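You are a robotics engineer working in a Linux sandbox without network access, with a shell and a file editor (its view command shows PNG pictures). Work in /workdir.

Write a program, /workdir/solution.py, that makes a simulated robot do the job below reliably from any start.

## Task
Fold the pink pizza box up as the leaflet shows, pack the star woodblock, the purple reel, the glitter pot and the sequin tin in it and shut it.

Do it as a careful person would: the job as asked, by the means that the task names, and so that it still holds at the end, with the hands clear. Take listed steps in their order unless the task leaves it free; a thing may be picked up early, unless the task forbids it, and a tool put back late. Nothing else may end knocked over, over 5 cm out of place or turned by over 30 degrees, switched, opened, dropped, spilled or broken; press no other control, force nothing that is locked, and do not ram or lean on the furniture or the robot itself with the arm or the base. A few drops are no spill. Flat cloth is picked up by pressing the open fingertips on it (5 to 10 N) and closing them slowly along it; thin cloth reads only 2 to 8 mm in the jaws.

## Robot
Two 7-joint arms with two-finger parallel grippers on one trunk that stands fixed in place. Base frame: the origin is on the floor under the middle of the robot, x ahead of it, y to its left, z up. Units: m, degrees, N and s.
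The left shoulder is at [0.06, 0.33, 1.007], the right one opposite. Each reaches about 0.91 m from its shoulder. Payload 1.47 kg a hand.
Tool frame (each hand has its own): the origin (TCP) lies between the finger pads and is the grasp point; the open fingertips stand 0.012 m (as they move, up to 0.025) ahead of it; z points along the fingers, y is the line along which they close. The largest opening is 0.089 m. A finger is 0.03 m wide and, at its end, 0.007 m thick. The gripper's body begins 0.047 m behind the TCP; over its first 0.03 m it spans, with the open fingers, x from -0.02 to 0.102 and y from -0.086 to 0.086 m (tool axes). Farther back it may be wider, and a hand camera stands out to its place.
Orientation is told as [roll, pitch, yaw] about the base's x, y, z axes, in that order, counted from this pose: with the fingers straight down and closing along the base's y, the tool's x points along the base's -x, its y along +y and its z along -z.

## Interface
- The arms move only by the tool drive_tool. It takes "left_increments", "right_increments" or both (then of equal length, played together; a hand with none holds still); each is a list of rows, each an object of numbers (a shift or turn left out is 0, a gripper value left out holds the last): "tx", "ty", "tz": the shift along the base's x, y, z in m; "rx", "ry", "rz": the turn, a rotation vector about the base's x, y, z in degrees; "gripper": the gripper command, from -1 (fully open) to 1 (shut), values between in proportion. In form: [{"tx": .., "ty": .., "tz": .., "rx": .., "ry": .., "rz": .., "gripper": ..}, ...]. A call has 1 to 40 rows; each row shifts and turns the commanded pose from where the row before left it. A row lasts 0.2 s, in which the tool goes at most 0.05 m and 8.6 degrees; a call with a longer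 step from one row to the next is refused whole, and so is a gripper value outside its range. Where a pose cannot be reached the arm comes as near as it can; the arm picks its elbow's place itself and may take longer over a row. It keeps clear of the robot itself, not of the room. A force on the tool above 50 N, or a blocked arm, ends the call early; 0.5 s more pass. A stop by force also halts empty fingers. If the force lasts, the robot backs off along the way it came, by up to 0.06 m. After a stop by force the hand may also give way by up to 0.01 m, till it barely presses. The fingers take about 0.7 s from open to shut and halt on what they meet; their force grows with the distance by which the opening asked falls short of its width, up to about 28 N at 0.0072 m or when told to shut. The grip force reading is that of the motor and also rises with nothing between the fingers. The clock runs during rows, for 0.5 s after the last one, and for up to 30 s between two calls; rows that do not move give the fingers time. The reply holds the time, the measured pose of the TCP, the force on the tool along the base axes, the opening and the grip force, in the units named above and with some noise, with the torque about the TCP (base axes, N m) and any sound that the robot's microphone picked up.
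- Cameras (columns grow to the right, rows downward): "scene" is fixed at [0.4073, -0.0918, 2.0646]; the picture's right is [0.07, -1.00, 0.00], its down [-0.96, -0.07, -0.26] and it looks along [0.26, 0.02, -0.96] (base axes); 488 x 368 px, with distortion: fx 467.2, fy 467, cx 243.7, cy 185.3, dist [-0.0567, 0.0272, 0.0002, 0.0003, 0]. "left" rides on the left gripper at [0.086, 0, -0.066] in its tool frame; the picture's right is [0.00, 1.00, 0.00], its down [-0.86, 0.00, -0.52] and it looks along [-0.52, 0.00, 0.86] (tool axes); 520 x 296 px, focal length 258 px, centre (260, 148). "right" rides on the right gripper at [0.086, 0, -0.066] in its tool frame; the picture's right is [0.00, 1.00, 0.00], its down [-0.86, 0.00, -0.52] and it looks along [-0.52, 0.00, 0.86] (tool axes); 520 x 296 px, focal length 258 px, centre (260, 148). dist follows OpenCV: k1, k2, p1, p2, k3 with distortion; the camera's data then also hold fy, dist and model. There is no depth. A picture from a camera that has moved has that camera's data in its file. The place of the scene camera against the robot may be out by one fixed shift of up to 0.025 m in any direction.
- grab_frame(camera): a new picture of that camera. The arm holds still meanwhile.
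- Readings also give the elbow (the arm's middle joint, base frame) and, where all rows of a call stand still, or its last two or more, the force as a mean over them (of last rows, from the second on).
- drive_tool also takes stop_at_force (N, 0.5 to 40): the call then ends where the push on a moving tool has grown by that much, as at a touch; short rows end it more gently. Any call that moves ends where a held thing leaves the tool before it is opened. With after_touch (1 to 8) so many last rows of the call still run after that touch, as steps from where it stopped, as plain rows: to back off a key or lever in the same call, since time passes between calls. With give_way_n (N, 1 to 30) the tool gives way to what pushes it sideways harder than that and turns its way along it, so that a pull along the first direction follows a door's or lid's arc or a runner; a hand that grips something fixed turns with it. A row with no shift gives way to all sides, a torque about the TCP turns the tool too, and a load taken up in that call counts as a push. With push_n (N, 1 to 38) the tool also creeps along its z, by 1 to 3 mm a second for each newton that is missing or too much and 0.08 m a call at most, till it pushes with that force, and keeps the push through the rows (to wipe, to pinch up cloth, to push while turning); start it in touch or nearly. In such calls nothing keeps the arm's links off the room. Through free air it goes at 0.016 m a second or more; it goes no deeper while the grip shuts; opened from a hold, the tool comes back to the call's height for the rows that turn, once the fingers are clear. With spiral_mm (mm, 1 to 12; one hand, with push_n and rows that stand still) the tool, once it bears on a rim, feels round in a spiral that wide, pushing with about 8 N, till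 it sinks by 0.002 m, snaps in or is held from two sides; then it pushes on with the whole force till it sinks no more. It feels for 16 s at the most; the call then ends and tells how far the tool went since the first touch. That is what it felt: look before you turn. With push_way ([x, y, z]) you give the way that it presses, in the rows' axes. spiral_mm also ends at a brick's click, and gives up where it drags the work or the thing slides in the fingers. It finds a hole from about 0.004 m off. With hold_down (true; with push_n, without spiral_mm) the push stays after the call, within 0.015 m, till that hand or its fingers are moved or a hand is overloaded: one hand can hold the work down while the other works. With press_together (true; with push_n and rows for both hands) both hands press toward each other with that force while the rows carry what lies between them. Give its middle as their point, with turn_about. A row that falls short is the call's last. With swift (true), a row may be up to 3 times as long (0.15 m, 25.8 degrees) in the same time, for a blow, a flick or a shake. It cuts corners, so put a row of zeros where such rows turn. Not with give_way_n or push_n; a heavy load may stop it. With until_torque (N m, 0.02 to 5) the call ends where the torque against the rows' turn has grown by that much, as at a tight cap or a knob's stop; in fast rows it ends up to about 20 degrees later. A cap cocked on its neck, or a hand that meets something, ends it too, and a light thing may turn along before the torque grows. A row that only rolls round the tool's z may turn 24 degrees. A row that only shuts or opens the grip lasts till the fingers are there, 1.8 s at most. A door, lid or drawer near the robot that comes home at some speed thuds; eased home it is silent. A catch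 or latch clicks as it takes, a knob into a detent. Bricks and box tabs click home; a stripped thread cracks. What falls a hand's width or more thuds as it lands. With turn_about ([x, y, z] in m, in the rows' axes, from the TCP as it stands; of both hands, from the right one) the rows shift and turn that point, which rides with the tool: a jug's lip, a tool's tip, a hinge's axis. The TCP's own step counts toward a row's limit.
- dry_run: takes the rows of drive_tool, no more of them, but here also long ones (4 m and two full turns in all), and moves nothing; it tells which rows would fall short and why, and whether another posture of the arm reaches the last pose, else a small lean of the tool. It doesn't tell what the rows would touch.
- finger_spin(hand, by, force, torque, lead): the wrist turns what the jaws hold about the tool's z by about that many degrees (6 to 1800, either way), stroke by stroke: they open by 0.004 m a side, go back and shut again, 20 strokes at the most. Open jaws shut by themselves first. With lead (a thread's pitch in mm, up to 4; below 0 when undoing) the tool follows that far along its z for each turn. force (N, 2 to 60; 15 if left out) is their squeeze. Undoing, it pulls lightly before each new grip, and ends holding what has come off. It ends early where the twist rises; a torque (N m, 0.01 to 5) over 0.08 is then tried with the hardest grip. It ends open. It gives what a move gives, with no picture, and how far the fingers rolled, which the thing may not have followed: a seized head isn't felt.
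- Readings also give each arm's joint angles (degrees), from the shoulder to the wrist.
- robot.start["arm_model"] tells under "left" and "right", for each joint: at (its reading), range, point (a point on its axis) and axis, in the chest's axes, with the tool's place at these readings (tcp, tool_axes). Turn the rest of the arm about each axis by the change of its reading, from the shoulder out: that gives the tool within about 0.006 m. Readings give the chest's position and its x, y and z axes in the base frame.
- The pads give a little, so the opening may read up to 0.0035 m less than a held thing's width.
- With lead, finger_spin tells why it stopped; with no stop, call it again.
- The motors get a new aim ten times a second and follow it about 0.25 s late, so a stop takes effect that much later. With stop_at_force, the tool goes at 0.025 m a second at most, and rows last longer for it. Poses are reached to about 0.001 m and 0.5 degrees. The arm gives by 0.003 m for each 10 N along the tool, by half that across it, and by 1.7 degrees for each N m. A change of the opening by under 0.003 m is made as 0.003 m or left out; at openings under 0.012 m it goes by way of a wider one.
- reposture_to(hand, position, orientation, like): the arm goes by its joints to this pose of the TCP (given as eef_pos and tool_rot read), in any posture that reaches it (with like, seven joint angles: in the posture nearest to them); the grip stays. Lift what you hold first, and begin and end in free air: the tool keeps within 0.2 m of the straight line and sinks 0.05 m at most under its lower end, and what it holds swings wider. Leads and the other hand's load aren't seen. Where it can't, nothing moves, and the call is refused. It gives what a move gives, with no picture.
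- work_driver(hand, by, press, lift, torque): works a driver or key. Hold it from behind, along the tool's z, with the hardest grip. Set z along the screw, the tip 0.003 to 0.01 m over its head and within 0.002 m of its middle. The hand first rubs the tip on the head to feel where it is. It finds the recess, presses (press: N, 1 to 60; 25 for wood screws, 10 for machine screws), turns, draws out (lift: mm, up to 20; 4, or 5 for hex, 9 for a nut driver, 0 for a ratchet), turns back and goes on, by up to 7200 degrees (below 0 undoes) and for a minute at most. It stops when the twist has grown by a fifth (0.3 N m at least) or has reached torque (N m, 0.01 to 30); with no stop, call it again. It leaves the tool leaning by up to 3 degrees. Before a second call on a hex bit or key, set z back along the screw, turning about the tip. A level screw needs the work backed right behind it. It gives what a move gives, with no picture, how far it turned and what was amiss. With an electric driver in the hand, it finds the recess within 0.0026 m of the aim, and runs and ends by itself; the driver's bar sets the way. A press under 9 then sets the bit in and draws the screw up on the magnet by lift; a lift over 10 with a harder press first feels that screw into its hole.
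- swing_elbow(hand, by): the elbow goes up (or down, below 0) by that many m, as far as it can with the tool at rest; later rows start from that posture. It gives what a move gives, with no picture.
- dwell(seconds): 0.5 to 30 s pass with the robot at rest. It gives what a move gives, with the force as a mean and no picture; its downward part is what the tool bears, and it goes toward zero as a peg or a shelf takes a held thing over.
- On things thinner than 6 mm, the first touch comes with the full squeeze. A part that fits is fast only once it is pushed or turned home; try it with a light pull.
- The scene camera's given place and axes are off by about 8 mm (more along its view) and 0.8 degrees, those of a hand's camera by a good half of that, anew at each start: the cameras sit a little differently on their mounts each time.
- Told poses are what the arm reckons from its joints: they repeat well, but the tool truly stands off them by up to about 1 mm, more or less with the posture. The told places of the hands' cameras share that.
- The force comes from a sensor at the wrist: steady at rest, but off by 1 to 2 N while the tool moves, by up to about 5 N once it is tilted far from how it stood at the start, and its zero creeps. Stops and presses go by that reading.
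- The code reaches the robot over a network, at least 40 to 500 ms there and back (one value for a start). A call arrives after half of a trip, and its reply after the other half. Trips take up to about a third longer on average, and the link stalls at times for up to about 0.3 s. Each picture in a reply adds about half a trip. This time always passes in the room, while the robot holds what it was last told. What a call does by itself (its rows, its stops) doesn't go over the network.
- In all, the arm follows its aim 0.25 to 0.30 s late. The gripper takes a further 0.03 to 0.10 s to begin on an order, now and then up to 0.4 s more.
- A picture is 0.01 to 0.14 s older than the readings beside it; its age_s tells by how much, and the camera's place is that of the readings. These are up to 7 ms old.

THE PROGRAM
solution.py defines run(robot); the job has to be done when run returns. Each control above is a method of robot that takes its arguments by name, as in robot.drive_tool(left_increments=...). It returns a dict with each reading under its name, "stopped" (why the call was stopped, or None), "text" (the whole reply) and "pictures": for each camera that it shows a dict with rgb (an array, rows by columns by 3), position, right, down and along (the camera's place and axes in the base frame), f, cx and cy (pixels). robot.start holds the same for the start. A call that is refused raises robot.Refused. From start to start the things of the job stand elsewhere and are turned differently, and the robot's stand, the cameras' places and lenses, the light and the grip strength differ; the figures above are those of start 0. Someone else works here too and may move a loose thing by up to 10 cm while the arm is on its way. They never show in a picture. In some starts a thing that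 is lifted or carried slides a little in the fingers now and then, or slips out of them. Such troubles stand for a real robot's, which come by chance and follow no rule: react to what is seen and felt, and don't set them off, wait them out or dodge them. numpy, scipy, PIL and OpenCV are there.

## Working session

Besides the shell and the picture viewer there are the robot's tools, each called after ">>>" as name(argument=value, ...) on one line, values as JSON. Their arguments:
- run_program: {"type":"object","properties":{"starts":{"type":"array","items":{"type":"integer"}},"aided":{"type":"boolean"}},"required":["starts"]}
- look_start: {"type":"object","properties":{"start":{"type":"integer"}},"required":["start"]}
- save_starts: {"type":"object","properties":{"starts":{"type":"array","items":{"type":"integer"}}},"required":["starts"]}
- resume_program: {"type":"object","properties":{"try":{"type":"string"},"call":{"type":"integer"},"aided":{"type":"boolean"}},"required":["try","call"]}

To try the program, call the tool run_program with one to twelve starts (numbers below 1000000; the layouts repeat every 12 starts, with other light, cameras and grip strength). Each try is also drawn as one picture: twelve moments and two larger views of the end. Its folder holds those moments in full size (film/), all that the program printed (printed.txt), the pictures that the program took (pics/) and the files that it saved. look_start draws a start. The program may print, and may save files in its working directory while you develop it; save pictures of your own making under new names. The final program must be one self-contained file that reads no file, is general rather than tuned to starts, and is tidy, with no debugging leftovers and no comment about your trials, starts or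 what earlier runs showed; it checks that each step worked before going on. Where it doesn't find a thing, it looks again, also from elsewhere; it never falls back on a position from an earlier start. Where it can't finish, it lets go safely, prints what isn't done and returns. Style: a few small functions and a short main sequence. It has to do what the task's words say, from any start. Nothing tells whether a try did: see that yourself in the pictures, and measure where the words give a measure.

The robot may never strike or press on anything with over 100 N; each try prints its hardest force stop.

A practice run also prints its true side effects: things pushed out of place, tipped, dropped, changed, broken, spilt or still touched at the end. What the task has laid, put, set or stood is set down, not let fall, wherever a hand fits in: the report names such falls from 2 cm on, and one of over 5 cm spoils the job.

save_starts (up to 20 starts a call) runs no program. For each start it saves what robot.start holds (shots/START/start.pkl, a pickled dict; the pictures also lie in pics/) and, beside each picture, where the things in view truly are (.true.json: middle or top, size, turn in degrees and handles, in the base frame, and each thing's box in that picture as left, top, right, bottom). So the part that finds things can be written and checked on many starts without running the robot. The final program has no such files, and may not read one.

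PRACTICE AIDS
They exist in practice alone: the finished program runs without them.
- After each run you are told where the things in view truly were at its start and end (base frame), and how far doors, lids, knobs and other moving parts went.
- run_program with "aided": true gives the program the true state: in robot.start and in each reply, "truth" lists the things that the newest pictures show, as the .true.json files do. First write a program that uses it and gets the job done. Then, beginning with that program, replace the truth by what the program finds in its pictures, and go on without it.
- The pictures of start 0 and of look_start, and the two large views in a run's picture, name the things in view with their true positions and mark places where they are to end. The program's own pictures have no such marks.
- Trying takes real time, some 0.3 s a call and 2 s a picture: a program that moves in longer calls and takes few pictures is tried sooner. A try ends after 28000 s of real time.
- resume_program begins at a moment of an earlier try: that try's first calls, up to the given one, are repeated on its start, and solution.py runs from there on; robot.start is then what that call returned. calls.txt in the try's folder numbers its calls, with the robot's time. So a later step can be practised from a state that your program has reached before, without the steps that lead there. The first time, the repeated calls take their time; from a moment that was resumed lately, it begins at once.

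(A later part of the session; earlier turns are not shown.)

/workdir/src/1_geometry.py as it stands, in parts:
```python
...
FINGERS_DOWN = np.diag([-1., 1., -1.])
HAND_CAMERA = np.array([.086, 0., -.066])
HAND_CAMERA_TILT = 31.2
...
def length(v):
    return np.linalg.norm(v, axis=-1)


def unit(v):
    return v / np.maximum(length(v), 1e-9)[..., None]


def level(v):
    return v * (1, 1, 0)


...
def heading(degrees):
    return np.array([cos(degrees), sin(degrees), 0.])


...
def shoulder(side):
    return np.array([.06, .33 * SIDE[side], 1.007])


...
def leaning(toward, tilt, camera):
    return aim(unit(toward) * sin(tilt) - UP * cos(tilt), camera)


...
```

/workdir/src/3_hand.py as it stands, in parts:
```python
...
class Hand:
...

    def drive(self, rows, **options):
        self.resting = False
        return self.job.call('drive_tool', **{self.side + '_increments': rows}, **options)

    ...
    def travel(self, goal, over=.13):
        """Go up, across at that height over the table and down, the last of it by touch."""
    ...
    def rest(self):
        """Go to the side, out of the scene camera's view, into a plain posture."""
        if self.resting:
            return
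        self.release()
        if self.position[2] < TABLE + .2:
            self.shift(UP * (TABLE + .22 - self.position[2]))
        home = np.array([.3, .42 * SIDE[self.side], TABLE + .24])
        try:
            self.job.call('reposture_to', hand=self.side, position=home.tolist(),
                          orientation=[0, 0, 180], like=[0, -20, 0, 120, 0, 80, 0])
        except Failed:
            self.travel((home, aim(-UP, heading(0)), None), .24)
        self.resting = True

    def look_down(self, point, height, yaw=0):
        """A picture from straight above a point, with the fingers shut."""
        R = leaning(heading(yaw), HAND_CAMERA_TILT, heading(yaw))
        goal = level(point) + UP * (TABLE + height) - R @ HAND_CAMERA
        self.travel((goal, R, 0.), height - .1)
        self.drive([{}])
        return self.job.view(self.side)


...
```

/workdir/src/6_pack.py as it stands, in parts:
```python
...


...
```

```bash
    job.box = job.box.changed(angles={('wing', -1): 92, ('wing', 1): 92, 'flap': 59})
    let_lid_up(job)
    angles = inspect(job, job.lid_hand, 190, .36,
                     [('back wall', 10, 60)] + [(name, 30, 130) for name in FINISH])
    for name, (_, _, least) in FINISH.items():
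        require(angles, name, least, 125)
E
cat > src/6_pack.py <<'E'


# ---------------------------------------------------------------- packing and shutting

SLOTS = {'star woodblock': (32, -40), 'purple reel': (32, 28),
         'glitter pot': (-30, -34), 'sequin tin': (-30, 32)}
CARRY_HEIGHT = .049
EASY_REACH = .75


def things_on_table(job, view):
    return find_things(view, (job.edge, -.8), (job.edge + .55, .8), .002)


def close_up(hand, name, near):
    """Find a thing from straight above, following it if it has been moved."""
    for _ in range(3):
        outward = level(near - shoulder(hand.side))
        point = near - unit(outward) * max(.02, length(outward) - .85)
        view = hand.look_down(point, .24, azimuth(outward))
        seen = find_things(view, point - .16, point + .16, .001)
        if name not in seen:
            raise Failed(f'the {name} is not where it was')
        if length(seen[name][0] - near) < .02:
            return seen[name]
        near = seen[name][0]
    raise Failed(f'the {name} does not stay in its place')


def grasp_pose(base, yaw, tilt, width):
    """The pose that holds a thing standing at base, the fingers leaning out along yaw."""
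    tip = base + heading(yaw) * .006 * sin(tilt) + UP * (.004 + .015 * sin(tilt))
    return by_tip(tip, leaning(heading(yaw), tilt, heading(yaw)), width)


def least_tilt(hand, base, yaw):
    """How far the fingers have to lean for the wrist to be in reach."""
    for tilt in range(5, 56, 5):
        position, R, _ = grasp_pose(base, yaw, tilt, .07)
        if length(position - R[:, 2] * .199 - shoulder(hand.side)) < .712:
            return tilt
    return None


def choose_grasp(hand, name, middle, yaw, least=5):
    """The yaw, tilt and width to grasp with: square to the thing's sides where reach allows."""
    size, outward = THINGS[name][0], azimuth(middle - shoulder(hand.side))
    quarters = round((outward - yaw) / 90)
    square = yaw + 90 * quarters if name in ('star woodblock', 'sequin tin') else outward
    for yaw in sweep(square, outward, 5):
        tilt = least_tilt(hand, middle, yaw)
        if tilt:
            break
    return yaw, max(tilt or 55, least), size[1 - quarters % 2] * MM


def pick(job, hand, name, near, least=5):
    """Grasp a thing; gives its place and the grasp's yaw and tilt."""
    middle, yaw = close_up(hand, name, near)
    middle[2] += .003 * (abs(job.box.local(middle)[:2]) < 80).all()
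    yaw, tilt, width = choose_grasp(hand, name, middle, yaw, least)
    position, R, opening = grasp_pose(middle, yaw, tilt, width + .028)
    hand.travel((position + UP * .05, R, opening), .1)
    seen = find_things(job.view(hand.side), middle - .1, middle + .1, .001)
    if name not in seen or length(seen[name][0] - middle) > .012:
        raise Failed(f'the {name} has been moved')
    hand.travel((position, R, opening), 0)
    hand.jaws(0.)
    if not width - .012 < hand.opening < width + .016:
        raise Failed(f'the {name} is not between the fingers')
    return middle, yaw, tilt


def carry(hand, places, tilt, height):
    """Take what is held through (place, yaw) pairs, low over the table, and set it down."""
    width = hand.opening

    def pose(place, yaw, lift):
        return grasp_pose(place + UP * lift, yaw, tilt, width)[:2] + (None,)

    hand.follow([pose(*places[0], .008)], .005, carrying=True)
    hand.follow([pose(place, yaw, TABLE + height - place[2]) for place, yaw in places]
                + [pose(*places[-1], .02)], .025, carrying=True)
    if hand.opening < .012:
        raise Failed('it slipped out of the fingers')
    if not hand.follow([pose(*places[-1], -.006)], .003, carrying=True, stop_at_force=3):
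        hand.follow([pose(*places[-1], .04), pose(*places[0], .04)], .02)
        raise Failed('there is nothing to set it on')
    hand.jaws(hand.opening + .008)
    hand.shift(UP * .012, .006)


def in_the_way(job, points, shift):
    """Whether the blank sweeps over these points on its slide, and whether later work does."""
    outline = np.concatenate([job.box.at(*RIMS[name][0][::3].T[:, :, None]) for name in PANELS])
    swept = np.concatenate([outline + shift * t for t in np.linspace(0, 1, 12)])
    hull = cv2.convexHull(np.float32(swept[:, :2] / MM))
    gap = np.array([-cv2.pointPolygonTest(hull, (x / MM, y / MM), True) for x, y, _ in points])
    circle = length(points[:, :2] - (job.edge + .04, 0)) < .3
    return gap < 35, circle | (points[:, 0] < job.edge + .085)


def free_spot(job, view, hand, start, shift):
    """The nearest bare place in easy reach that is out of the way, for good if there is one."""
    rgb, points = view.plan((job.edge, -.7), (job.edge + .45, .7), .003, 0)
    bare = cv2.erode(np.uint8(colour_classes(rgb)['table']), disc(19), borderValue=0)
    spots = points[::3, ::3][bare[::3, ::3] > 0]
    spots = spots[hand.distance(spots) < EASY_REACH - .02]
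    now, later = in_the_way(job, spots, shift)
    _, soon = in_the_way(job, spots * (1, .95, 1) - (.012, 0, 0), shift)
    cost = length(spots - start) + (later | soon) + 10 * now
    if not (cost < 10).any():
        raise Failed('there is no free place on the table')
    return spots[np.argmin(cost)]


def clear_way(job, sliding):
    """Set aside the things that lie in the way of the slide, or else of the folding."""
    for _ in range(2 * len(THINGS)):
        view = find_box(job)
        shift = way_to_work(job, 'side')
        for name, (middle, _) in things_on_table(job, view).items():
            hand = job.nearest_hand(middle)
            now, later = in_the_way(job, middle[None], shift)
            if now[0] if sliding else later[0] or hand.distance(middle) > EASY_REACH:
                break
        else:
            return
        spot = free_spot(job, view, hand, middle, shift)
        middle, yaw, tilt = pick(job, hand, name, middle, 20)
        outward = azimuth(spot - shoulder(hand.side))
        carry(hand, [(middle, yaw), (spot, outward)], tilt, .035)
    raise Failed('things still lie in the way')


def packed_things(job):
    """The things that lie well inside the box, seen from above."""
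    job.lid_hand.rest()
    view = job.front_hand.look_down(job.box.at(-45, 0), .27)
    seen = find_things(view, job.box.origin - .2, job.box.origin + .2, .001)
    return {name for name, (middle, _) in seen.items()
            if (abs(job.box.local(middle)[:2]) + THINGS[name][0][0] / 2 < 68).all()}


def seek(job, name):
    """Where a thing is, by the scene camera or else from above with either hand."""
    seen = things_on_table(job, find_box(job))
    for hand in job.hands:
        for x, y in ((.1, .05), (.25, .15), (.1, .35), (.25, .45)):
            if name not in seen:
                point = np.array([job.edge + x, y * SIDE[hand.side], 0])
                seen = things_on_table(job, hand.look_down(point, .36))
        hand.rest()
    if name not in seen:
        raise Failed(f'the {name} is not to be seen')
    return seen[name][0]


def pack(job, name):
    """Put a thing in its place in the box, going round the open lid rather than over it."""
    near = seek(job, name)
    inspect(job, job.front_hand, 0, .33)
    job.front_hand.rest()
    box, hand = job.box, job.nearest_hand(near)
    slot, square = box.at(*SLOTS[name], 3), azimuth(box.ex)
    round_lid = [box.at(185, 330), box.at(185, 40)] if box.local(near)[1] > 60 else []
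    least = max(least_tilt(hand, place, square) or 55 for place in round_lid + [slot])
    middle, yaw, tilt = pick(job, hand, name, near, least)
    way = [place for place in round_lid if box.local(place)[1] < box.local(middle)[1]]
    carry(hand, [(middle, yaw)] + [(place, square) for place in way + [slot]], tilt, CARRY_HEIGHT)
    hand.rest()
    if name not in packed_things(job):
        raise Failed(f'the {name} is not in the box')


def on_cover(box, angle, radius):
    """A point on the outside of the lid, which turns with the back wall until that stands."""
    if angle <= 90:
        return on_lid(box, 0, 38.5 + radius, angle, -1.5), lid_axes(box, angle)[1]
    return on_panel(box.at(0, 86.5, 40), box.ey, UP, radius, angle)


def shut(job):
    """Bring the lid over with one hand while the other steadies the box and tucks the flap in."""
    inspect(job, job.front_hand, 0, .33)
    box, front, back = job.box, job.front_hand, job.lid_hand
    lid = box.angles['back wall'] + box.angles['lid']

    def lifting(angle):
        return touching(*on_cover(box, angle, 146), leaning(-box.ey, 48, box.ex))

    def lowering(angle):
        behind = box.at(0, np.interp(angle, (135, 163), (94, 88.5)), 33)
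        return spanning(behind, on_cover(box, angle, 67)[0], box.ex)

    def tucking(y, z, tilt):
        R = leaning(box.ey, tilt, -box.ey)
        return by_tip(box.at(0, y, z) + R[:, 0] * .015, R, 0.)

    front.travel(by_tip(box.at(0, -78, 56), leaning(box.ey, 25, box.ex), 0.))
    front.hold_down(12)
    start, R, _ = lifting(max(lid - 14, 8))
    back.travel((start + box.ey * .05, R, 0.), .19)
    back.follow([lifting(a) for a in sweep(max(lid - 14, 8), 135, 4)], .012, pause=1)
    back.follow([lowering(135)], .008, pause=1)
    front.pressing = False
    front.shift(UP * .022, .004)
    front.shift(UP * .01 - box.ey * .08)
    front.travel(tucking(-125, 30, 15), .09)
    front.follow([tucking(-88.5, 30, 15)], .005)
    back.follow([lowering(a) for a in sweep(135, 163, 4)], .006, pause=1)
    front.follow([tucking(-92, 34, 15), tucking(-92, 46, 10), tucking(-76.5, 45, 5)], .003, pause=1)
    back.follow([lowering(a) for a in sweep(163, 175, 2)], .002, pause=1)
    front.follow([tucking(-95, 45, 5), tucking(-95, 75, 0), tucking(-61, 75, 0)], .008)
    front.touch_down(.045)
    front.press(8, [{}] * 10)
    back.shift(UP * .03, .004)
    back.rest()
    job.call('dwell', seconds=10)
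    front.release()
    job.box = box.changed(angles={'back wall': 88, 'lid': 92, 'flap': 85})
    angles = inspect(job, front, -40, .28, [('lid', 30, 100)])
    if angles['back wall'] + angles['lid'] < 174:
        raise Failed('the lid does not stay down')
E
cat > src/7_main.py <<'E'


# ---------------------------------------------------------------- the job

def back_off(job):
    """Set down what is held, let go and take both hands clear of the table."""
    for hand in sorted(job.hands, key=lambda hand: hand.pressing):
        if not hand.resting and not hand.pressing:
            if hand.asked == 0 and hand.opening > .015:
                hand.shift(-UP * (hand.tip[2] - TABLE), .004, stop_at_force=3)
            if hand.asked == 0 and hand.opening > .001:
                hand.jaws(min(hand.opening + .015, OPEN))
            if hand.tip[2] < TABLE + .01 and hand.tip[0] < (job.edge or 0) + .01:
                hand.shift(-hand.axes[:, 2] * .04, .01, stop_at_force=15)
        hand.rest()


def attempt(job, what, step, *arguments, tries=4):
    """Do a step; if it goes wrong, take the hands away, find the box anew and do it again."""
    for count in range(tries):
        try:
            if count:
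                back_off(job)
                find_box(job)
            return step(job, *arguments)
        except Failed as trouble:
            print(f'{what}: {trouble}')
    raise Failed(what)


def survey(job):
    find_box(job)
    calibrate(job, [job.nearest_hand(job.box.at(0, BALANCE))])
    job.box = Box(job.box.origin, job.box.yaw, -np.sign(cos(job.box.yaw)))


def lay_out(job):
    clear_way(job, sliding=True)
    bring(job, 'side')
    calibrate(job, job.hands)


def fold_box(job):
    attempt(job, 'folding the first side', fold_side, 1)
    attempt(job, 'making room', clear_way, False, tries=6)
    attempt(job, 'turning the blank', turn_round, job.front_hand, 90 - 90 * job.box.mirror)
    attempt(job, 'folding the second side', fold_side, -1)
    for s in (-1, 1):
        attempt(job, 'folding the front ears', fold_ear, 'front ear', s)
    attempt(job, 'raising the front wall', raise_front)
    attempt(job, 'locking the front wall', lock_front)
    for s in (-1, 1):
        attempt(job, 'folding the back ears', fold_ear, 'back ear', s)
    attempt(job, 'raising the back wall', raise_back)
    for s in (-1, 1, 0):
        attempt(job, 'folding the wings and the flap', start_crease, s)
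    attempt(job, 'creasing the wings and the flap', finish_creases)


def run(robot):
    job = Job(robot)
    try:
        attempt(job, 'finding the blank', survey)
        attempt(job, 'bringing the blank to the edge', lay_out, tries=6)
        attempt(job, 'making room', clear_way, False, tries=6)
        fold_box(job)
        for name in SLOTS:
            attempt(job, f'packing the {name}', pack, name, tries=6)
        attempt(job, 'shutting the box', shut)
        print('The box is folded, packed and shut.')
    except Failed as step:
        print(f'Not done: {step}, and what comes after it.')
    try:
        back_off(job)
    except Failed as trouble:
        print(f'The hands are not clear: {trouble}')
E
cat > dev/probe.py <<'E'


# ======== development probe
import pickle as _pk, time as _tm
np.set_printoptions(precision=1, suppress=True, linewidth=200)
_S={'left side':'Ls','right side':'Rs','left front ear':'Lfe','right front ear':'Rfe','left back ear':'Lbe','right back ear':'Rbe','front wall':'fw','wall top':'top','inner wall':'in','back wall':'bw','lid':'lid','lid flap':'flap','left lid wing':'Lw','right lid wing':'Rw'}
_T={}; _N=[0]; _LOG=open('probe.txt','a'); _F={}
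def _p(*a): print(f'[{_N[0]}]',*a,file=_LOG,flush=True)
def _short(job,n):
    if isinstance(n,tuple): n=('right ' if n[1]*job.box.mirror>0 else 'left ')+n[0].replace('wing','lid wing')
    return _S.get('lid flap' if n=='flap' else n)
_call=Job.call
def _c(self,control,**k):
    _N[0]+=1
    r=_call(self,control,**k)
    _F.clear(); _F.update({t['name'].replace('pink pizza box ',''):t for t in r.get('truth') or []}); _T.update(_F)
    extra=[l for l in r['text'].split('\n') if not l.startswith(('left','right','chest','time_s')) and 'as much as was asked' not in l and not re.fullmatch(r'stops so far: \d+, the hardest at \d+ N',l)]
    if extra and control!='grab_frame': _p('   >>',' | '.join(extra)[:260])
    if control=='grab_frame': _pk.dump((dict(_F),vars(self.box),{c:e.copy() for c,e in self.errors.items()},self.edge),open(f'state_{_N[0]:03d}_{k["camera"]}.pkl','wb'))
    return r
Job.call=_c
def _state(job):
    b=job.box; t=_T.get('pink pizza box'); tr={_S[k]:v['now'] for k,v in _F.items() if k in _S}
    o=f"{b.origin[:2]/MM} {wrap(b.yaw):.1f}"+(f" err {np.r_[(b.origin-t['centre'])[:2]/MM,wrap(b.yaw-t['yaw'])]}" if t else '')
    return o+' '+' '.join(f"{_short(job,n)}={a:.0f}"+(f"/{tr[_short(job,n)]:.0f}" if _short(job,n) in tr else '') for n,a in b.angles.items() if n!='floor' and (a or abs(tr.get(_short(job,n),0))>2))
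_Q=[0]; _fit=fit
def fit(*a,**k):
    r=_fit(*a,**k); _Q[0]=r[1]; return r
def _wrap(name):
    f=globals()[name]
    def g(job,*a,**k):
        try: return f(job,*a,**k)
        finally: _p(' ',name,f'q{_Q[0]:.2f}',_state(job))
    globals()[name]=g
for _n in ('inspect','calibrate'): _wrap(_n)
_attempt=attempt; _STEP=[0]
def attempt(job,what,step,*a,**k):
    _STEP[0]+=1
    if _STEP[0]<FIRST or _STEP[0]>LAST: return
    _p('STEP',_STEP[0],what,[x for x in a if not isinstance(x,Hand)],f"t={job.reading['time_s']:.0f}")
    _pk.dump((vars(job.box),job.errors,job.edge,[(h.asked,h.pressing,h.resting) for h in job.hands]),open(f'step_{_STEP[0]:02d}.pkl','wb'))
    def s(job,*a):
        try: return step(job,*a)
        except Failed as e:
            _p('!!!!',e,[job.reading[h.side+'_joint angles'] for h in job.hands if not h.resting]); raise
    return _attempt(job,what,s,*a,**({'tries':TRIES} if TRIES else k))
_pick=pick
def pick(job,hand,name,*a):
    r=_pick(job,hand,name,*a); _p('  pick',name,hand.side,r[0][:2]/MM,f'yaw {r[1]:.0f} tilt {r[2]} w {hand.opening}'); return r
_carry=carry
def carry(hand,places,*a):
    _carry(hand,places,*a); _p('  carried to',places[-1][0][:2]/MM)
_init=Job.__init__
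def _i(self,robot):
    _init(self,robot)
    if RESUME:
        b,self.errors,self.edge,H=_pk.loads(RESUME); self.box=Box(b['origin'],b['yaw'],b['mirror'],b['angles']); _N[0]=CALL
        for h,s in zip(self.hands,H): h.asked,h.pressing,h.resting=s
Job.__init__=_i
E
cat > dev/build.py <<'E'
"""build.py [final] | [first=N last=N tries=N from=runs/x]"""
import sys,glob,re,py_compile
src=''.join(open(f).read() for f in sorted(glob.glob('/workdir/src/*.py')))
A=dict(a.split('=') for a in sys.argv[1:] if '=' in a)
if 'final' not in sys.argv:
    first=int(A.get('first',1)); res=None; call=0
    if 'from' in A:
        res=open(f"/workdir/{A['from']}/step_{first:02d}.pkl",'rb').read()
        call=int(re.search(rf"\[(\d+)\] STEP {first} ",open(f"/workdir/{A['from']}/probe.txt").read()).group(1)); print('resume at call',call)
    src+=f"\nFIRST={first}; LAST={A.get('last',99)}; TRIES={A.get('tries',0)}; RESUME={res!r}; CALL={call}\n"+open('/workdir/dev/probe.py').read()
    if 'extra' in A: src+=open('/workdir/dev/'+A['extra']).read()
open('/workdir/solution.py','w').write(src); py_compile.compile('/workdir/solution.py',doraise=True); exec(src.replace("open('probe.txt','a')","None"),{}); print(src.count('\n'),'lines')
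E
python3 dev/build.py tries=2; python3 - <<'E'
import sys; sys.path.insert(0,'/workdir/dev'); from kin import *
for h,s in (('left',1),('right',-1)):
    print(M[h]['range']); print(ik(h,np.array([.3,.42*s,.98]),Rof([0,0,180]),[0,-20,0,120,0,80,0]))
E
```

```text
1381 lines
[[-175.0, 175.0], [-116.0, 118.0], [-175.0, 175.0], [-3.0, 181.0], [-175.0, 175.0], [-95.0, 178.0], [-175.0, 175.0]]
(array([ -7.31063583, -45.81056293, -10.52089098, 151.5971554 ,
        -7.83351474,  73.8640403 , -12.50096225]), np.float64(0.000203201524961416))
[[-175.0, 175.0], [-116.0, 118.0], [-175.0, 175.0], [-3.0, 181.0], [-175.0, 175.0], [-95.0, 178.0], [-175.0, 175.0]]
(array([ -7.33208581, -45.81676264, -10.54582148, 151.6116729 ,
        -7.84976173,  73.86816017, -12.52194191]), np.float64(0.00020329328398556063))
```

```bash
cd /workdir; sed -i 's/like=\[0, -20, 0, 120, 0, 80, 0\]/like=[0, -40, 0, 145, 0, 75, 0]/' src/3_hand.py; python3 dev/build.py tries=2; wc -l src/*
cat > dev/plog.sh <<'E'
#!/bin/bash
# plog.sh run-glob [from] [n]
for d in /workdir/runs/$1; do echo "== $d"; cut -c1-${W:-250} $d/probe.txt | tail -n +${2:-1} | head -${3:-200}; tail -${P:-4} $d/printed.txt | cut -c1-200; done
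E
chmod +x dev/plog.sh
```

```text
1381 lines
  219 src/1_geometry.py
  233 src/2_vision.py
  190 src/3_hand.py
  119 src/4_place.py
  259 src/5_fold.py
  224 src/6_pack.py
   76 src/7_main.py
 1320 total
```

>>> run_program(starts=[1], aided=true)

```text
start 1: the program crashed; ended at 8 s after 3 calls; force stops 0; side effects: none; picture: runs/034_start1/film.png
truly, at the start (base frame, m): pink pizza box middle [0.639, 0.068, 0.741], turned -179.0 degrees; star woodblock middle [0.714, 0.363, 0.752], turned -156.0 degrees; pink pizza box inside top [0.639, 0.066, 0.743], turned -179.0 degrees; purple reel middle [0.757, 0.292, 0.75], turned -75.0 degrees; glitter pot middle [0.816, 0.082, 0.752], turned -32.0 degrees; sequin tin middle [0.772, -0.332, 0.75], turned -131.0 degrees; pink pizza box inner wall middle [0.636, 0.218, 0.741], turned to 0.0 degrees (shut 90.0, open 0.0); pink pizza box wall top middle [0.636, 0.196, 0.741], turned to 0.0 degrees (shut 90.0, open 0.0); pink pizza box front wall middle [0.637, 0.174, 0.741], turned to -0.0 degrees (shut 90.0, open 0.0); pink pizza box right front ear middle [0.536, 0.173, 0.741], turned to 0.0 degrees (shut 90.0, open 0.0); pink pizza box right back ear middle [0.541, -0.039, 0.741], turned to 0.0 degrees (shut 90.0, open 0.0); pink pizza box left front ear middle [0.737, 0.177, 0.741], turned to 0.0 degrees (shut 90.0, open 0.0); pink pizza box right lid wing middle [0.552, -0.143, 0.741], turned to 0.0 degrees (shut 90.0, open 0.0); pink pizza box right side middle [0.538, 0.066, 0.741], turned to 0.0 degrees (shut 90.0, open 0.0); pink pizza box lid middle [0.643, -0.138, 0.741], turned to 0.0 degrees (shut 90.0, open 0.0); pink pizza box back wall middle [0.641, -0.038, 0.741], turned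 to -0.0 degrees (shut 90.0, open 0.0)
truly, at the end (base frame, m): pink pizza box middle [0.639, 0.068, 0.741], turned -179.0 degrees; star woodblock middle [0.714, 0.363, 0.752], turned -156.0 degrees; pink pizza box inside top [0.639, 0.066, 0.743], turned -179.0 degrees; purple reel middle [0.757, 0.292, 0.75], turned -75.0 degrees; glitter pot middle [0.816, 0.082, 0.752], turned -32.0 degrees; sequin tin middle [0.772, -0.332, 0.75], turned -131.0 degrees; pink pizza box right front ear middle [0.536, 0.173, 0.741], turned to 0.0 degrees (shut 90.0, open 0.0); pink pizza box right lid wing middle [0.552, -0.143, 0.741], turned to 0.0 degrees (shut 90.0, open 0.0)
truly, parts that move: pink pizza box inner wall turns from 90 (shut) to 0 (open) degrees: 0 at the start, 0 to 0 on the way, 0 at the end; pink pizza box wall top turns from 90 (shut) to 0 (open) degrees: 0 at the start, 0 to 0 on the way, 0 at the end; pink pizza box front wall turns from 90 (shut) to 0 (open) degrees: -0 at the start, -0 to -0 on the way, -0 at the end; pink pizza box right front ear turns from 90 (shut) to 0 (open) degrees: 0 at the start, 0 to 0 on the way, 0 at the end; pink pizza box right back ear turns from 90 (shut) to 0 (open) degrees: 0 at the start, 0 to 0 on the way, 0 at the end; pink pizza box left front ear turns from 90 (shut) to 0 (open) degrees: 0 at the start, 0 to 0 on the way, 0 at the end; pink pizza box right lid wing turns from 90 (shut) to 0 (open) degrees: 0 at the start, 0 to 0 on the way, 0 at the end; pink pizza box right side turns from 90 (shut) to 0 (open) degrees: 0 at the start, 0 to 0 on the way, 0 at the end
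Traceback (most recent call last):
  File "solution.py", line 1307, in run
    attempt(job, 'finding the blank', survey)
    ~~~~~~~^^^^^^^^^^^^^^^^^^^^^^^^^^^^^^^^^^
  File "solution.py", line 1368, in attempt
    return _attempt(job,what,s,*a,**({'tries':TRIES} if TRIES else k))
  File "solution.py", line 1269, in attempt
    return step(job, *arguments)
  File "solution.py", line 1365, in s
    try: return step(job,*a)
                ~~~~^^^^^^^^
  File "solution.py", line 1276, in survey
    find_box(job)
    ~~~~~~~~^^^^^
  File "solution.py", line 661, in find_box
    box, share = search_box(job.box, view)
                 ~~~~~~~~~~^^^^^^^^^^^^^^^
  File "solution.py", line 391, in search_box
    trials = [centred(box.changed(ahead - box.origin, turn)) for turn in range(0, 360, 6)]
              ~~~~~~~^^^^^^^^^^^^^^^^^^^^^^^^^^^^^^^^^^^^^^^
  File "solution.py", line 384, in centred
    middle = np.argwhere(drawn(trial)).mean(axis=0)[::-1]
                         ~~~~~^^^^^^^
  File "solution.py", line 379, in drawn
    return filled(pink.shape, [view.pixels(origin + PANELS[name][2] @ axes)
                               ~~~~~~~~~~~^^^^^^^^^^^^^^^^^^^^^^^^^^^^^^^^^
  File "solution.py", line 238, in pixels
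    k1, k2, p1, p2, k3 = lens.get('dist') or np.zeros(5)
                         ^^^^^^^^^^^^^^^^^^^^^^^^^^^^^^^
ValueError: The truth value of an array with more than one element is ambiguous. Use a.any() or a.all()
```

```bash
cd /workdir; sed -i "s/lens.get('dist') or np.zeros(5)/lens.get('dist', np.zeros(5))/" src/2_vision.py; python3 dev/build.py tries=2
```

```text
1381 lines
```

>>> run_program(starts=[1], aided=true)

```text
start 1: the program ran to its end; ended at 69 s after 39 calls; force stops 0; side effects: none; picture: runs/035_start1/film.png
truly, at the start (base frame, m): pink pizza box middle [0.639, 0.068, 0.741], turned -179.0 degrees; star woodblock middle [0.714, 0.363, 0.752], turned -156.0 degrees; pink pizza box inside top [0.639, 0.066, 0.743], turned -179.0 degrees; purple reel middle [0.757, 0.292, 0.75], turned -75.0 degrees; glitter pot middle [0.816, 0.082, 0.752], turned -32.0 degrees; sequin tin middle [0.772, -0.332, 0.75], turned -131.0 degrees; pink pizza box inner wall middle [0.636, 0.218, 0.741], turned to 0.0 degrees (shut 90.0, open 0.0); pink pizza box wall top middle [0.636, 0.196, 0.741], turned to 0.0 degrees (shut 90.0, open 0.0); pink pizza box front wall middle [0.637, 0.174, 0.741], turned to -0.0 degrees (shut 90.0, open 0.0); pink pizza box right front ear middle [0.536, 0.173, 0.741], turned to 0.0 degrees (shut 90.0, open 0.0); pink pizza box right back ear middle [0.541, -0.039, 0.741], turned to 0.0 degrees (shut 90.0, open 0.0); pink pizza box left front ear middle [0.737, 0.177, 0.741], turned to 0.0 degrees (shut 90.0, open 0.0); pink pizza box right lid wing middle [0.552, -0.143, 0.741], turned to 0.0 degrees (shut 90.0, open 0.0); pink pizza box right side middle [0.538, 0.066, 0.741], turned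 to 0.0 degrees (shut 90.0, open 0.0); pink pizza box lid middle [0.643, -0.138, 0.741], turned to 0.0 degrees (shut 90.0, open 0.0); pink pizza box back wall middle [0.641, -0.038, 0.741], turned to -0.0 degrees (shut 90.0, open 0.0)
truly, at the end (base frame, m): pink pizza box middle [0.639, 0.068, 0.741], turned -179.0 degrees; star woodblock middle [0.714, 0.363, 0.752], turned -156.0 degrees; pink pizza box inside top [0.639, 0.066, 0.743], turned -179.0 degrees; purple reel middle [0.757, 0.292, 0.75], turned -75.0 degrees; glitter pot middle [0.816, 0.082, 0.752], turned -32.0 degrees; sequin tin middle [0.772, -0.332, 0.75], turned -131.0 degrees; pink pizza box right front ear middle [0.536, 0.173, 0.741], turned to 0.0 degrees (shut 90.0, open 0.0); pink pizza box right lid wing middle [0.552, -0.143, 0.741], turned to 0.0 degrees (shut 90.0, open 0.0)
truly, parts that move: pink pizza box inner wall turns from 90 (shut) to 0 (open) degrees: 0 at the start, 0 to 0 on the way, 0 at the end; pink pizza box wall top turns from 90 (shut) to 0 (open) degrees: 0 at the start, 0 to 0 on the way, 0 at the end; pink pizza box front wall turns from 90 (shut) to 0 (open) degrees: -0 at the start, -0 to -0 on the way, -0 at the end; pink pizza box right front ear turns from 90 (shut) to 0 (open) degrees: 0 at the start, 0 to 0 on the way, 0 at the end; pink pizza box right back ear turns from 90 (shut) to 0 (open) degrees: 0 at the start, 0 to 0 on the way, 0 at the end; pink pizza box left front ear turns from 90 (shut) to 0 (open) degrees: 0 at the start, 0 to 0 on the way, 0 at the end; pink pizza box right lid wing turns from 90 (shut) to 0 (open) degrees: 0 at the start, 0 to 0 on the way, 0 at the end; pink pizza box right side turns from 90 (shut) to 0 (open)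 degrees: 0 at the start, 0 to 0 on the way, 0 at the end
finding the blank: the right hand cannot reach its place
finding the blank: the right hand cannot reach its place
Not done: finding the blank, and what comes after it.
```

```bash
cd /workdir; dev/plog.sh 035*
```

```text
== /workdir/runs/035_start1
[0] STEP 1 finding the blank [] t=0
[18]   calibrate q0.34 [645.6  62.8] -178.7 err [ 6.6 -5.2  0.3] 
[18] !!!! the right hand cannot reach its place [[50.5, 68.6, -16.2, 27.6, -10.0, 92.9, 105.0]]
[37]   calibrate q0.35 [645.7  62.8] -178.7 err [ 6.7 -5.2  0.3] 
[37] !!!! the right hand cannot reach its place [[47.3, 69.5, -3.3, 24.8, -21.4, 95.0, 106.7]]
finding the blank: the right hand cannot reach its place
finding the blank: the right hand cannot reach its place
Not done: finding the blank, and what comes after it.
```

```bash
cd /workdir; python3 - <<'E'
s=open('src/3_hand.py').read()
s=s.replace('''        """A picture from straight above a point, with the fingers shut."""''','''        """A picture from straight above a point, or as near as the arm gets, fingers shut."""''')
s=s.replace('''        self.travel((goal, R, 0.), height - .1)
''','''        while not self.reaches(goal, R):
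            goal -= unit(level(goal - shoulder(self.side))) * .005
        self.travel((goal, R, 0.), height - .1)
''')
s=s.replace('''    def drive(self, rows, **options):''','''    def reaches(self, position, R):
        return length(position - R[:, 2] * WRIST - shoulder(self.side)) < ARM

    def drive(self, rows, **options):''')
open('src/3_hand.py','w').write(s)
s=open('src/1_geometry.py').read()
s=s.replace("HAND_CAMERA = ","WRIST, ARM = .199, .712  # from the TCP to the wrist, and from there to the shoulder at most\nHAND_CAMERA = ")
open('src/1_geometry.py','w').write(s)
s=open('src/6_pack.py').read()
s=s.replace('''    for tilt in range(5, 56, 5):
        position, R, _ = grasp_pose(base, yaw, tilt, .07)
        if length(position - R[:, 2] * .199 - shoulder(hand.side)) < .712:
            return tilt
    return None
''','''    return next((tilt for tilt in range(5, 56, 5)
                 if hand.reaches(*grasp_pose(base, yaw, tilt, .07)[:2])), None)
''')
s=s.replace('''        point = near - unit(outward) * max(.02, length(outward) - .85)
''','''        point = near - unit(outward) * .02
''')
open('src/6_pack.py','w').write(s)
E
python3 dev/build.py tries=2
```

```text
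1384 lines
```

>>> run_program(starts=[1], aided=true)

```text
start 1: the program ran to its end; ended at 71 s after 42 calls; force stops 0; side effects: none; picture: runs/036_start1/film.png
truly, at the start (base frame, m): pink pizza box middle [0.639, 0.068, 0.741], turned -179.0 degrees; star woodblock middle [0.714, 0.363, 0.752], turned -156.0 degrees; pink pizza box inside top [0.639, 0.066, 0.743], turned -179.0 degrees; purple reel middle [0.757, 0.292, 0.75], turned -75.0 degrees; glitter pot middle [0.816, 0.082, 0.752], turned -32.0 degrees; sequin tin middle [0.772, -0.332, 0.75], turned -131.0 degrees; pink pizza box inner wall middle [0.636, 0.218, 0.741], turned to 0.0 degrees (shut 90.0, open 0.0); pink pizza box wall top middle [0.636, 0.196, 0.741], turned to 0.0 degrees (shut 90.0, open 0.0); pink pizza box front wall middle [0.637, 0.174, 0.741], turned to -0.0 degrees (shut 90.0, open 0.0); pink pizza box right front ear middle [0.536, 0.173, 0.741], turned to 0.0 degrees (shut 90.0, open 0.0); pink pizza box right back ear middle [0.541, -0.039, 0.741], turned to 0.0 degrees (shut 90.0, open 0.0); pink pizza box left front ear middle [0.737, 0.177, 0.741], turned to 0.0 degrees (shut 90.0, open 0.0); pink pizza box right lid wing middle [0.552, -0.143, 0.741], turned to 0.0 degrees (shut 90.0, open 0.0); pink pizza box right side middle [0.538, 0.066, 0.741], turned to 0.0 degrees (shut 90.0, open 0.0); pink pizza box lid middle [0.643, -0.138, 0.741], turned to 0.0 degrees (shut 90.0, open 0.0); pink pizza box back wall middle [0.641, -0.038, 0.741], turned to -0.0 degrees (shut 90.0, open 0.0)
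truly, at the end (base frame, m): pink pizza box middle [0.639, 0.068, 0.741], turned -179.0 degrees; star woodblock middle [0.714, 0.363, 0.752], turned -156.0 degrees; pink pizza box inside top [0.639, 0.066, 0.743], turned -179.0 degrees; purple reel middle [0.757, 0.292, 0.75], turned -75.0 degrees; glitter pot middle [0.816, 0.082, 0.752], turned -32.0 degrees; sequin tin middle [0.772, -0.332, 0.75], turned -131.0 degrees; pink pizza box right front ear middle [0.536, 0.173, 0.741], turned to 0.0 degrees (shut 90.0, open 0.0); pink pizza box right lid wing middle [0.552, -0.143, 0.741], turned to 0.0 degrees (shut 90.0, open 0.0)
truly, parts that move: pink pizza box inner wall turns from 90 (shut) to 0 (open) degrees: 0 at the start, 0 to 0 on the way, 0 at the end; pink pizza box wall top turns from 90 (shut) to 0 (open) degrees: 0 at the start, 0 to 0 on the way, 0 at the end; pink pizza box front wall turns from 90 (shut) to 0 (open) degrees: -0 at the start, -0 to -0 on the way, -0 at the end; pink pizza box right front ear turns from 90 (shut) to 0 (open) degrees: 0 at the start, 0 to 0 on the way, 0 at the end; pink pizza box right back ear turns from 90 (shut) to 0 (open) degrees: 0 at the start, 0 to 0 on the way, 0 at the end; pink pizza box left front ear turns from 90 (shut) to 0 (open) degrees: 0 at the start, 0 to 0 on the way, 0 at the end; pink pizza box right lid wing turns from 90 (shut) to 0 (open) degrees: 0 at the start, 0 to 0 on the way, 0 at the end; pink pizza box right side turns from 90 (shut) to 0 (open) degrees: 0 at the start, 0 to 0 on the way, 0 at the end
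finding the blank: the right hand cannot reach its place
finding the blank: the right hand cannot reach its place
Not done: finding the blank, and what comes after it.
```

```bash
cd /workdir; P=0 dev/plog.sh 036*
```

```text
== /workdir/runs/036_start1
[0] STEP 1 finding the blank [] t=0
[18]   calibrate q0.34 [645.6  62.8] -178.7 err [ 6.6 -5.2  0.3] 
[18] !!!! the right hand cannot reach its place [[49.7, 69.3, -5.3, 24.9, -19.7, 103.3, 123.4]]
[40]   calibrate q0.34 [645.8  62.8] -178.7 err [ 6.8 -5.2  0.3] 
[40] !!!! the right hand cannot reach its place [[50.5, 69.6, -9.2, 24.6, -16.3, 103.3, 122.2]]
```

```bash
cd /workdir; sed -n '14,18p' runs/036_start1/calls.txt | cut -c1-260; python3 - <<'E'
import sys; sys.path.insert(0,'/workdir/dev'); from kin import *
exec(open('src/1_geometry.py').read())
np.set_printoptions(precision=3,suppress=True,linewidth=200)
P,A,pts=fk('right',[49.7, 69.3, -5.3, 24.9, -19.7, 103.3, 123.4],True); print(P,A[:,2],length(P-A[:,2]*.199-shoulder('right'))); print(pts)
# reach (wrist-sphere distance) against the lean's direction from the radial one
for tilt in (15,31,48):
  o=[]
  for rel in (0,30,60,90,120,150,180):
    R=leaning(heading(rel),tilt,heading(rel)); q0=[0,30,0,90,0,60,0]
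    for r in np.arange(.5,.9,.005):
        p=np.array([.06+r,-.33,.86]); q,e=ik('right',p,R,q0)
        if e>.7: break
        q0=q; d=length(p-R[:,2]*.199-shoulder('right'))
    o.append(round(d,3))
  print(tilt,np.array(o))
E
```

```text
14 25.9 s drive_tool
15 26.2 s grab_frame
16 30.2 s drive_tool
17 31.1 s drive_tool
18 32.1 s drive_tool
[0.562 0.078 0.879] [ 0.101 -0.49  -0.866] 0.6999076513245991
[[ 0.06  -0.33   1.007]
 [ 0.06  -0.33   1.007]
 [ 0.237 -0.121  1.111]
 [ 0.253 -0.11   1.062]
 [ 0.483  0.15   1.114]
 [ 0.483  0.15   1.114]
 [ 0.547  0.151  1.009]]
15 [0.73  0.727 0.727 0.718 0.709 0.702 0.703]
31 [0.738 0.738 0.73  0.718 0.697 0.686 0.678]
48 [0.732 0.736 0.732 0.716 0.686 0.667 0.658]
```

```bash
cd /workdir; python3 - <<'E'
import sys; sys.path.insert(0,'/workdir/dev'); from kin import *
exec(open('src/1_geometry.py').read())
np.set_printoptions(precision=3,suppress=True,linewidth=200)
P,A,pts=fk('right',[0, 40, 0, 60, 0, 50, 0],True); d=P-pts[5]; L=d@A[:,2]; off=length(d-L*A[:,2]); print(L,off)
for z in (.77,.9):
 for tilt in (5,31,48):
  o=[]
  for rel in (0,60,120,180):
    R=leaning(heading(rel),tilt,heading(rel)); q0=[0,30,0,90,0,60,0]
    for r in np.arange(.5,.9,.003):
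        p=np.array([.06+r,-.33,z]); q,e=ik('right',p,R,q0)
        if e>.7: break
        q0=q; v=p-R[:,2]*L-shoulder('right'); a=v@R[:,2]; d=np.hypot(a,length(v-a*R[:,2])-off); rr=r
    o+=[round(d,3),rr]
  print(z,tilt,np.array(o))
E
```

```text
0.24680157999999974 0.07603026626771864
0.77 5 [0.649 0.746 0.648 0.734 0.648 0.713 0.65  0.704]
0.77 31 [0.647 0.836 0.647 0.776 0.647 0.647 0.649 0.587]
0.77 48 [0.648 0.869 0.648 0.791 0.648 0.602 0.648 0.515]
0.9 5 [0.647 0.731 0.65  0.722 0.649 0.698 0.648 0.686]
0.9 31 [0.647 0.836 0.65  0.773 0.648 0.635 0.647 0.569]
0.9 48 [0.647 0.881 0.648 0.794 0.649 0.599 0.649 0.506]
```

```bash
cd /workdir; python3 - <<'E'
s=open('src/3_hand.py').read()
s=s.replace('''        return length(position - R[:, 2] * WRIST - shoulder(self.side)) < ARM
''','''        wrist = (position - shoulder(self.side)) @ R - (0, 0, WRIST_BEHIND)
        return np.hypot(wrist[2], length(wrist[:2]) - WRIST_ASIDE) < ARM_REACH
''')
open('src/3_hand.py','w').write(s)
s=open('src/1_geometry.py').read()
s=s.replace("WRIST, ARM = .199, .712  # from the TCP to the wrist, and from there to the shoulder at most\n","WRIST_BEHIND, WRIST_ASIDE = .247, .076  # the wrist joint, from the TCP\nARM_REACH = .638  # from the shoulder to the wrist joint\n")
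open('src/1_geometry.py','w').write(s)
E
python3 dev/build.py tries=2
```

```text
1386 lines
```

>>> run_program(starts=[1], aided=true)

```text
start 1: the program ran to its end; ended at 901 s after 420 calls; force stops 0; side effects: none; picture: runs/037_start1/film.png
truly, at the start (base frame, m): pink pizza box middle [0.639, 0.068, 0.741], turned -179.0 degrees; star woodblock middle [0.714, 0.363, 0.752], turned -156.0 degrees; pink pizza box inside top [0.639, 0.066, 0.743], turned -179.0 degrees; purple reel middle [0.757, 0.292, 0.75], turned -75.0 degrees; glitter pot middle [0.816, 0.082, 0.752], turned -32.0 degrees; sequin tin middle [0.772, -0.332, 0.75], turned -131.0 degrees; pink pizza box inner wall middle [0.636, 0.218, 0.741], turned to 0.0 degrees (shut 90.0, open 0.0); pink pizza box wall top middle [0.636, 0.196, 0.741], turned to 0.0 degrees (shut 90.0, open 0.0); pink pizza box front wall middle [0.637, 0.174, 0.741], turned to -0.0 degrees (shut 90.0, open 0.0); pink pizza box right front ear middle [0.536, 0.173, 0.741], turned to 0.0 degrees (shut 90.0, open 0.0); pink pizza box right back ear middle [0.541, -0.039, 0.741], turned to 0.0 degrees (shut 90.0, open 0.0); pink pizza box left front ear middle [0.737, 0.177, 0.741], turned to 0.0 degrees (shut 90.0, open 0.0); pink pizza box right lid wing middle [0.552, -0.143, 0.741], turned to 0.0 degrees (shut 90.0, open 0.0); pink pizza box right side middle [0.538, 0.066, 0.741], turned to 0.0 degrees (shut 90.0, open 0.0); pink pizza box lid middle [0.643, -0.138, 0.741], turned to 0.0 degrees (shut 90.0, open 0.0); pink pizza box back wall middle [0.641, -0.038, 0.741], turned to -0.0 degrees (shut 90.0, open 0.0)
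truly, at the end (base frame, m): pink pizza box middle [0.544, -0.075, 0.741], turned -1.0 degrees; star woodblock middle [0.714, 0.363, 0.752], turned -156.0 degrees; pink pizza box inside top [0.544, -0.073, 0.743], turned -1.0 degrees; purple reel middle [0.757, 0.292, 0.75], turned -75.0 degrees; glitter pot middle [0.768, 0.192, 0.752], turned -23.0 degrees; sequin tin middle [0.772, -0.332, 0.75], turned -131.0 degrees; pink pizza box lid flap middle [0.547, 0.193, 0.847], turned to 57.2 degrees (shut 90.0, open 0.0); pink pizza box left lid wing middle [0.468, 0.116, 0.81], turned to 87.1 degrees (shut 90.0, open 0.0); pink pizza box wall top middle [0.543, -0.158, 0.78], turned to 82.3 degrees (shut 90.0, open 0.0); pink pizza box front wall middle [0.543, -0.162, 0.761], turned to 89.2 degrees (shut 90.0, open 0.0); pink pizza box inner wall middle [0.543, -0.154, 0.762], turned to 96.5 degrees (shut 90.0, open 0.0); pink pizza box lid middle [0.546, 0.119, 0.796], turned to -0.6 degrees (shut 90.0, open 0.0); pink pizza box left side middle [0.462, -0.074, 0.761], turned to 88.3 degrees (shut 90.0, open 0.0)
truly, parts that move: pink pizza box inner wall turns from 90 (shut) to 0 (open) degrees: 0 at the start, 0 to 109.8 on the way, 96.5 at the end; pink pizza box wall top turns from 90 (shut) to 0 (open) degrees: 0 at the start, 0 to 98.1 on the way, 82.3 at the end; pink pizza box front wall turns from 90 (shut) to 0 (open) degrees: -0 at the start, -0 to 91 on the way, 89.2 at the end; pink pizza box right front ear turns from 90 (shut) to 0 (open) degrees: 0 at the start, -27.9 to 164.7 on the way, 89.5 at the end; pink pizza box right back ear turns from 90 (shut) to 0 (open) degrees: 0 at the start, -27.9 to 172 on the way, 91.3 at the end; pink pizza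 box left front ear turns from 90 (shut) to 0 (open) degrees: 0 at the start, -27.9 to 163.9 on the way, 89.5 at the end; pink pizza box right lid wing turns from 90 (shut) to 0 (open) degrees: 0 at the start, -0.3 to 169.3 on the way, 88.9 at the end; pink pizza box right side turns from 90 (shut) to 0 (open) degrees: 0 at the start, 0 to 146.1 on the way, 88.3 at the end
packing the star woodblock: the star woodblock has been moved
packing the star woodblock: the star woodblock has been moved
Not done: packing the star woodblock, and what comes after it.
```

```bash
cd /workdir; P=0 dev/plog.sh 037*
```

```text
== /workdir/runs/037_start1
[0] STEP 1 finding the blank [] t=0
[21]   calibrate q0.90 [640.1  68.9] -178.7 err [1.1 0.9 0.3] 
[21] STEP 2 bringing the blank to the edge [] t=38
[74]   calibrate q0.92 [562.   68.6] -175.1 err [-1.  -0.4  0.9] 
[74] STEP 3 making room [False] t=144
[83]   pick glitter pot left [817.2  82.2] yaw -18 tilt 20 w 0.0365
[88]   carried to [770. 191.]
[91] STEP 4 folding the first side [1] t=173
[111]   inspect q0.97 [553.8  68.4] -174.9 err [-2.2 -0.6  1.1] 
[125]   inspect q0.85 [555.3  69.5] -174.2 err [-1.7 -0.5  0.8] Rs=88/87 Rfe=-13/-13 Rbe=-12/-13
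[129] STEP 5 making room [False] t=271
[132] STEP 6 turning the blank [np.float64(0.0)] t=275
[135]   inspect q0.87 [548.9  72. ] -173.7 err [-1.1  0.   0.3] Rs=88/87 Rfe=-6/-13 Rbe=-14/-13
[144] STEP 7 folding the second side [-1] t=304
[153]   inspect q0.92 [560.2 -69. ] 0.9 err [ 3.2 -0.   0.9] Rs=87/87 Rfe=-14/-13 Rbe=-15/-13
[166]   inspect q0.82 [560.7 -68.9] 0.3 err [1.7 1.1 1.3] Ls=87/87 Lfe=-14/-13 Lbe=-13/-13 Rs=88/87 Rfe=-14/-13 Rbe=-14/-13
[170] STEP 8 folding the front ears ['front ear', -1] t=383
[198]   inspect q0.90 [515.  -70.5] -2.1 err [-1.   0.5  0.9] Ls=88/87 Lfe=-13/-13 Lbe=-13/-13 Rs=88/87 Rfe=-13/-13 Rbe=-14/-13
[210]   inspect q0.85 [515.2 -70.6] -2.1 err [-0.8  0.4  0.9] Ls=88/88 Lfe=94/87 Lbe=-14/-13 Rs=88/87 Rfe=-13/-13 Rbe=-14/-13
[210] STEP 9 folding the front ears ['front ear', 1] t=469
[221]   inspect q0.85 [515.1 -70.5] -2.1 err [-0.9  0.5  0.9] Ls=88/88 Lfe=93/87 Lbe=-14/-13 Rs=88/88 Rfe=93/87 Rbe=-14/-13
[221] STEP 10 raising the front wall [] t=496
[231]   inspect q0.78 [514.9 -69.6] -2.2 err [-1.1  1.4  0.8] fw=50/51 top=50/48 Ls=88/88 Lfe=99/87 Lbe=-14/-13 Rs=88/88 Rfe=87/87 Rbe=-14/-13
[231] STEP 11 locking the front wall [] t=524
[246]    >> heard: click, click
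[252]   inspect q0.73 [515.2 -70.2] -1.8 err [-0.8 -0.2  0.2] fw=88/89 top=81/82 in=97/97 Ls=89/88 Lfe=100/90 Lbe=-14/-13 Rs=89/88 Rfe=87/90 Rbe=-14/-13
[256] STEP 12 folding the back ears ['back ear', -1] t=572
[284]   inspect q0.75 [556.1 -67.1] -0.2 err [3.1 0.9 0.8] fw=88/89 top=81/82 in=97/97 Ls=89/88 Lfe=101/89 Lbe=-13/-13 Rs=89/88 Rfe=87/89 Rbe=-14/-13
[292]   inspect q0.71 [555.5 -66.8] -0.2 err [2.5 1.2 0.8] fw=88/89 top=81/82 in=97/97 Ls=89/88 Lfe=101/89 Lbe=90/89 Rs=89/88 Rfe=87/89 Rbe=-14/-13
[292] STEP 13 folding the back ears ['back ear', 1] t=649
[300]   inspect q0.70 [555.4 -67.1] -0.3 err [2.4 0.9 0.7] fw=86/89 top=81/82 in=97/97 Ls=89/88 Lfe=101/89 Lbe=90/89 Rs=89/88 Rfe=87/89 Rbe=93/92
[300] STEP 14 raising the back wall [] t=671
[309]   inspect q0.67 [555.2 -66.8] -0.3 err [2.2 1.2 0.7] fw=87/89 top=81/82 in=96/97 bw=34/33 Ls=89/88 Lfe=101/89 Lbe=91/89 Rs=89/88 Rfe=87/89 Rbe=93/92
[309] STEP 15 folding the wings and the flap [-1] t=696
[322]   inspect q0.67 [555.5 -66.9] -0.2 err [2.5 1.1 0.8] fw=87/89 top=81/82 in=96/97 bw=33/33 Ls=89/88 Lfe=100/89 Lbe=91/89 Lw=50 Rs=89/88 Rfe=87/89 Rbe=93/92
[322] STEP 16 folding the wings and the flap [1] t=723
[335]   inspect q0.66 [555.1 -66.9] -0.2 err [3.1 1.1 0.8] fw=87/89 top=81/82 in=96/96 bw=31/31 Ls=89/88 Lfe=100/89 Lbe=91/89 Lw=51 Rs=89/88 Rfe=87/89 Rbe=93/92 Rw=54
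[335] STEP 17 folding the wings and the flap [0] t=749
[348]   inspect q0.66 [554.7 -67. ] 0.0 err [2.7 1.  1. ] fw=87/89 top=81/82 in=96/96 bw=31/30 flap=51 Ls=89/88 Lfe=100/89 Lbe=91/89 Lw=52 Rs=89/88 Rfe=87/89 Rbe=94/92 Rw=52
[348] STEP 18 creasing the wings and the flap [] t=772
[355]   inspect q0.67 [547.1 -70.4] -0.2 err [1.1 0.6 0.8] fw=88/89 top=82/82 in=97/96 bw=30/30 flap=51 Ls=89/88 Lfe=100/90 Lbe=91/89 Lw=52 Rs=90/88 Rfe=87/90 Rbe=93/92 Rw=52
[389]   inspect q0.71 [546.9 -73.2] 0.2 err [2.9 1.8 1.2] fw=86 top=81/82 in=96 bw=27/27 flap=59/57 Ls=88/88 Lfe=100 Lbe=91/89 Lw=88/87 Rs=89/88 Rfe=87 Rbe=94/91 Rw=90/89
[389] STEP 19 packing the star woodblock ['star woodblock'] t=852
[395]   inspect q0.67 [544.3 -75. ] 0.1 err [0.3 0.  1.1] fw=88/89 top=82/82 in=96/96 bw=29/27 flap=59 Ls=88/88 Lfe=100/90 Lbe=90/89 Lw=88/87 Rs=89/88 Rfe=87/90 Rbe=93 Rw=92
[403] !!!! the star woodblock has been moved [[11.6, 36.9, -15.2, 96.8, 5.2, 33.4, 21.2]]
[410]   inspect q0.70 [544.7 -75.5] 0.1 err [ 0.7 -0.5  1.1] fw=89/89 top=82/82 in=96/96 bw=29/27 flap=60 Ls=88/88 Lfe=100 Lbe=89/89 Lw=88/87 Rs=90/88 Rfe=87 Rbe=92/91 Rw=92
[418] !!!! the star woodblock has been moved [[12.4, 37.4, -16.2, 96.2, 5.9, 34.1, 20.8]]
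```

```bash
cd /workdir; ls runs/037_start1/pics/*.png | sed 's/.*\///' | tr '\n' ' '; python3 - <<'E'
import cv2,numpy as np,glob
fs=[glob.glob(f'runs/037_start1/pics/{n}_*.png')[0] for n in ('231','252','348','395','401','403') if glob.glob(f'runs/037_start1/pics/{n}_*.png')]
T=[cv2.imread(f) for f in fs]; T+= [T[0]*0]*(6-len(T))
cv2.imwrite('a.png',np.vstack([np.hstack(T[:3]),np.hstack(T[3:6])]))
E
```

```text
000_left.png 000_right.png 000_scene.png 004_scene.png 005_scene.png 010_right.png 015_right.png 020_right.png 024_right.png 028_scene.png 041_scene.png 042_scene.png 047_left.png 050_left.png 057_left.png 061_left.png 070_right.png 075_right.png 080_right.png 085_right.png 096_scene.png 099_left.png 103_left.png 115_scene.png 126_scene.png 137_right.png 154_right.png 162_scene.png 165_left.png 175_scene.png 185_left.png 200_left.png 216_scene.png 225_scene.png 233_right.png 246_right.png 258_right.png 269_right.png 291_right.png 307_scene.png 316_scene.png 324_left.png 333_left.png 341_left.png 351_left.png 365_left.png 378_left.png 392_left.png 399_right.png 429_scene.png 434_left.png 436_scene.png 440_right.png 445_left.png 448_left.png 451_scene.png 452_scene.png 455_right.png 459_left.png 463_left.png Traceback (most recent call last):
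  File "<stdin>", line 3, in <module>
IndexError: list index out of range
```

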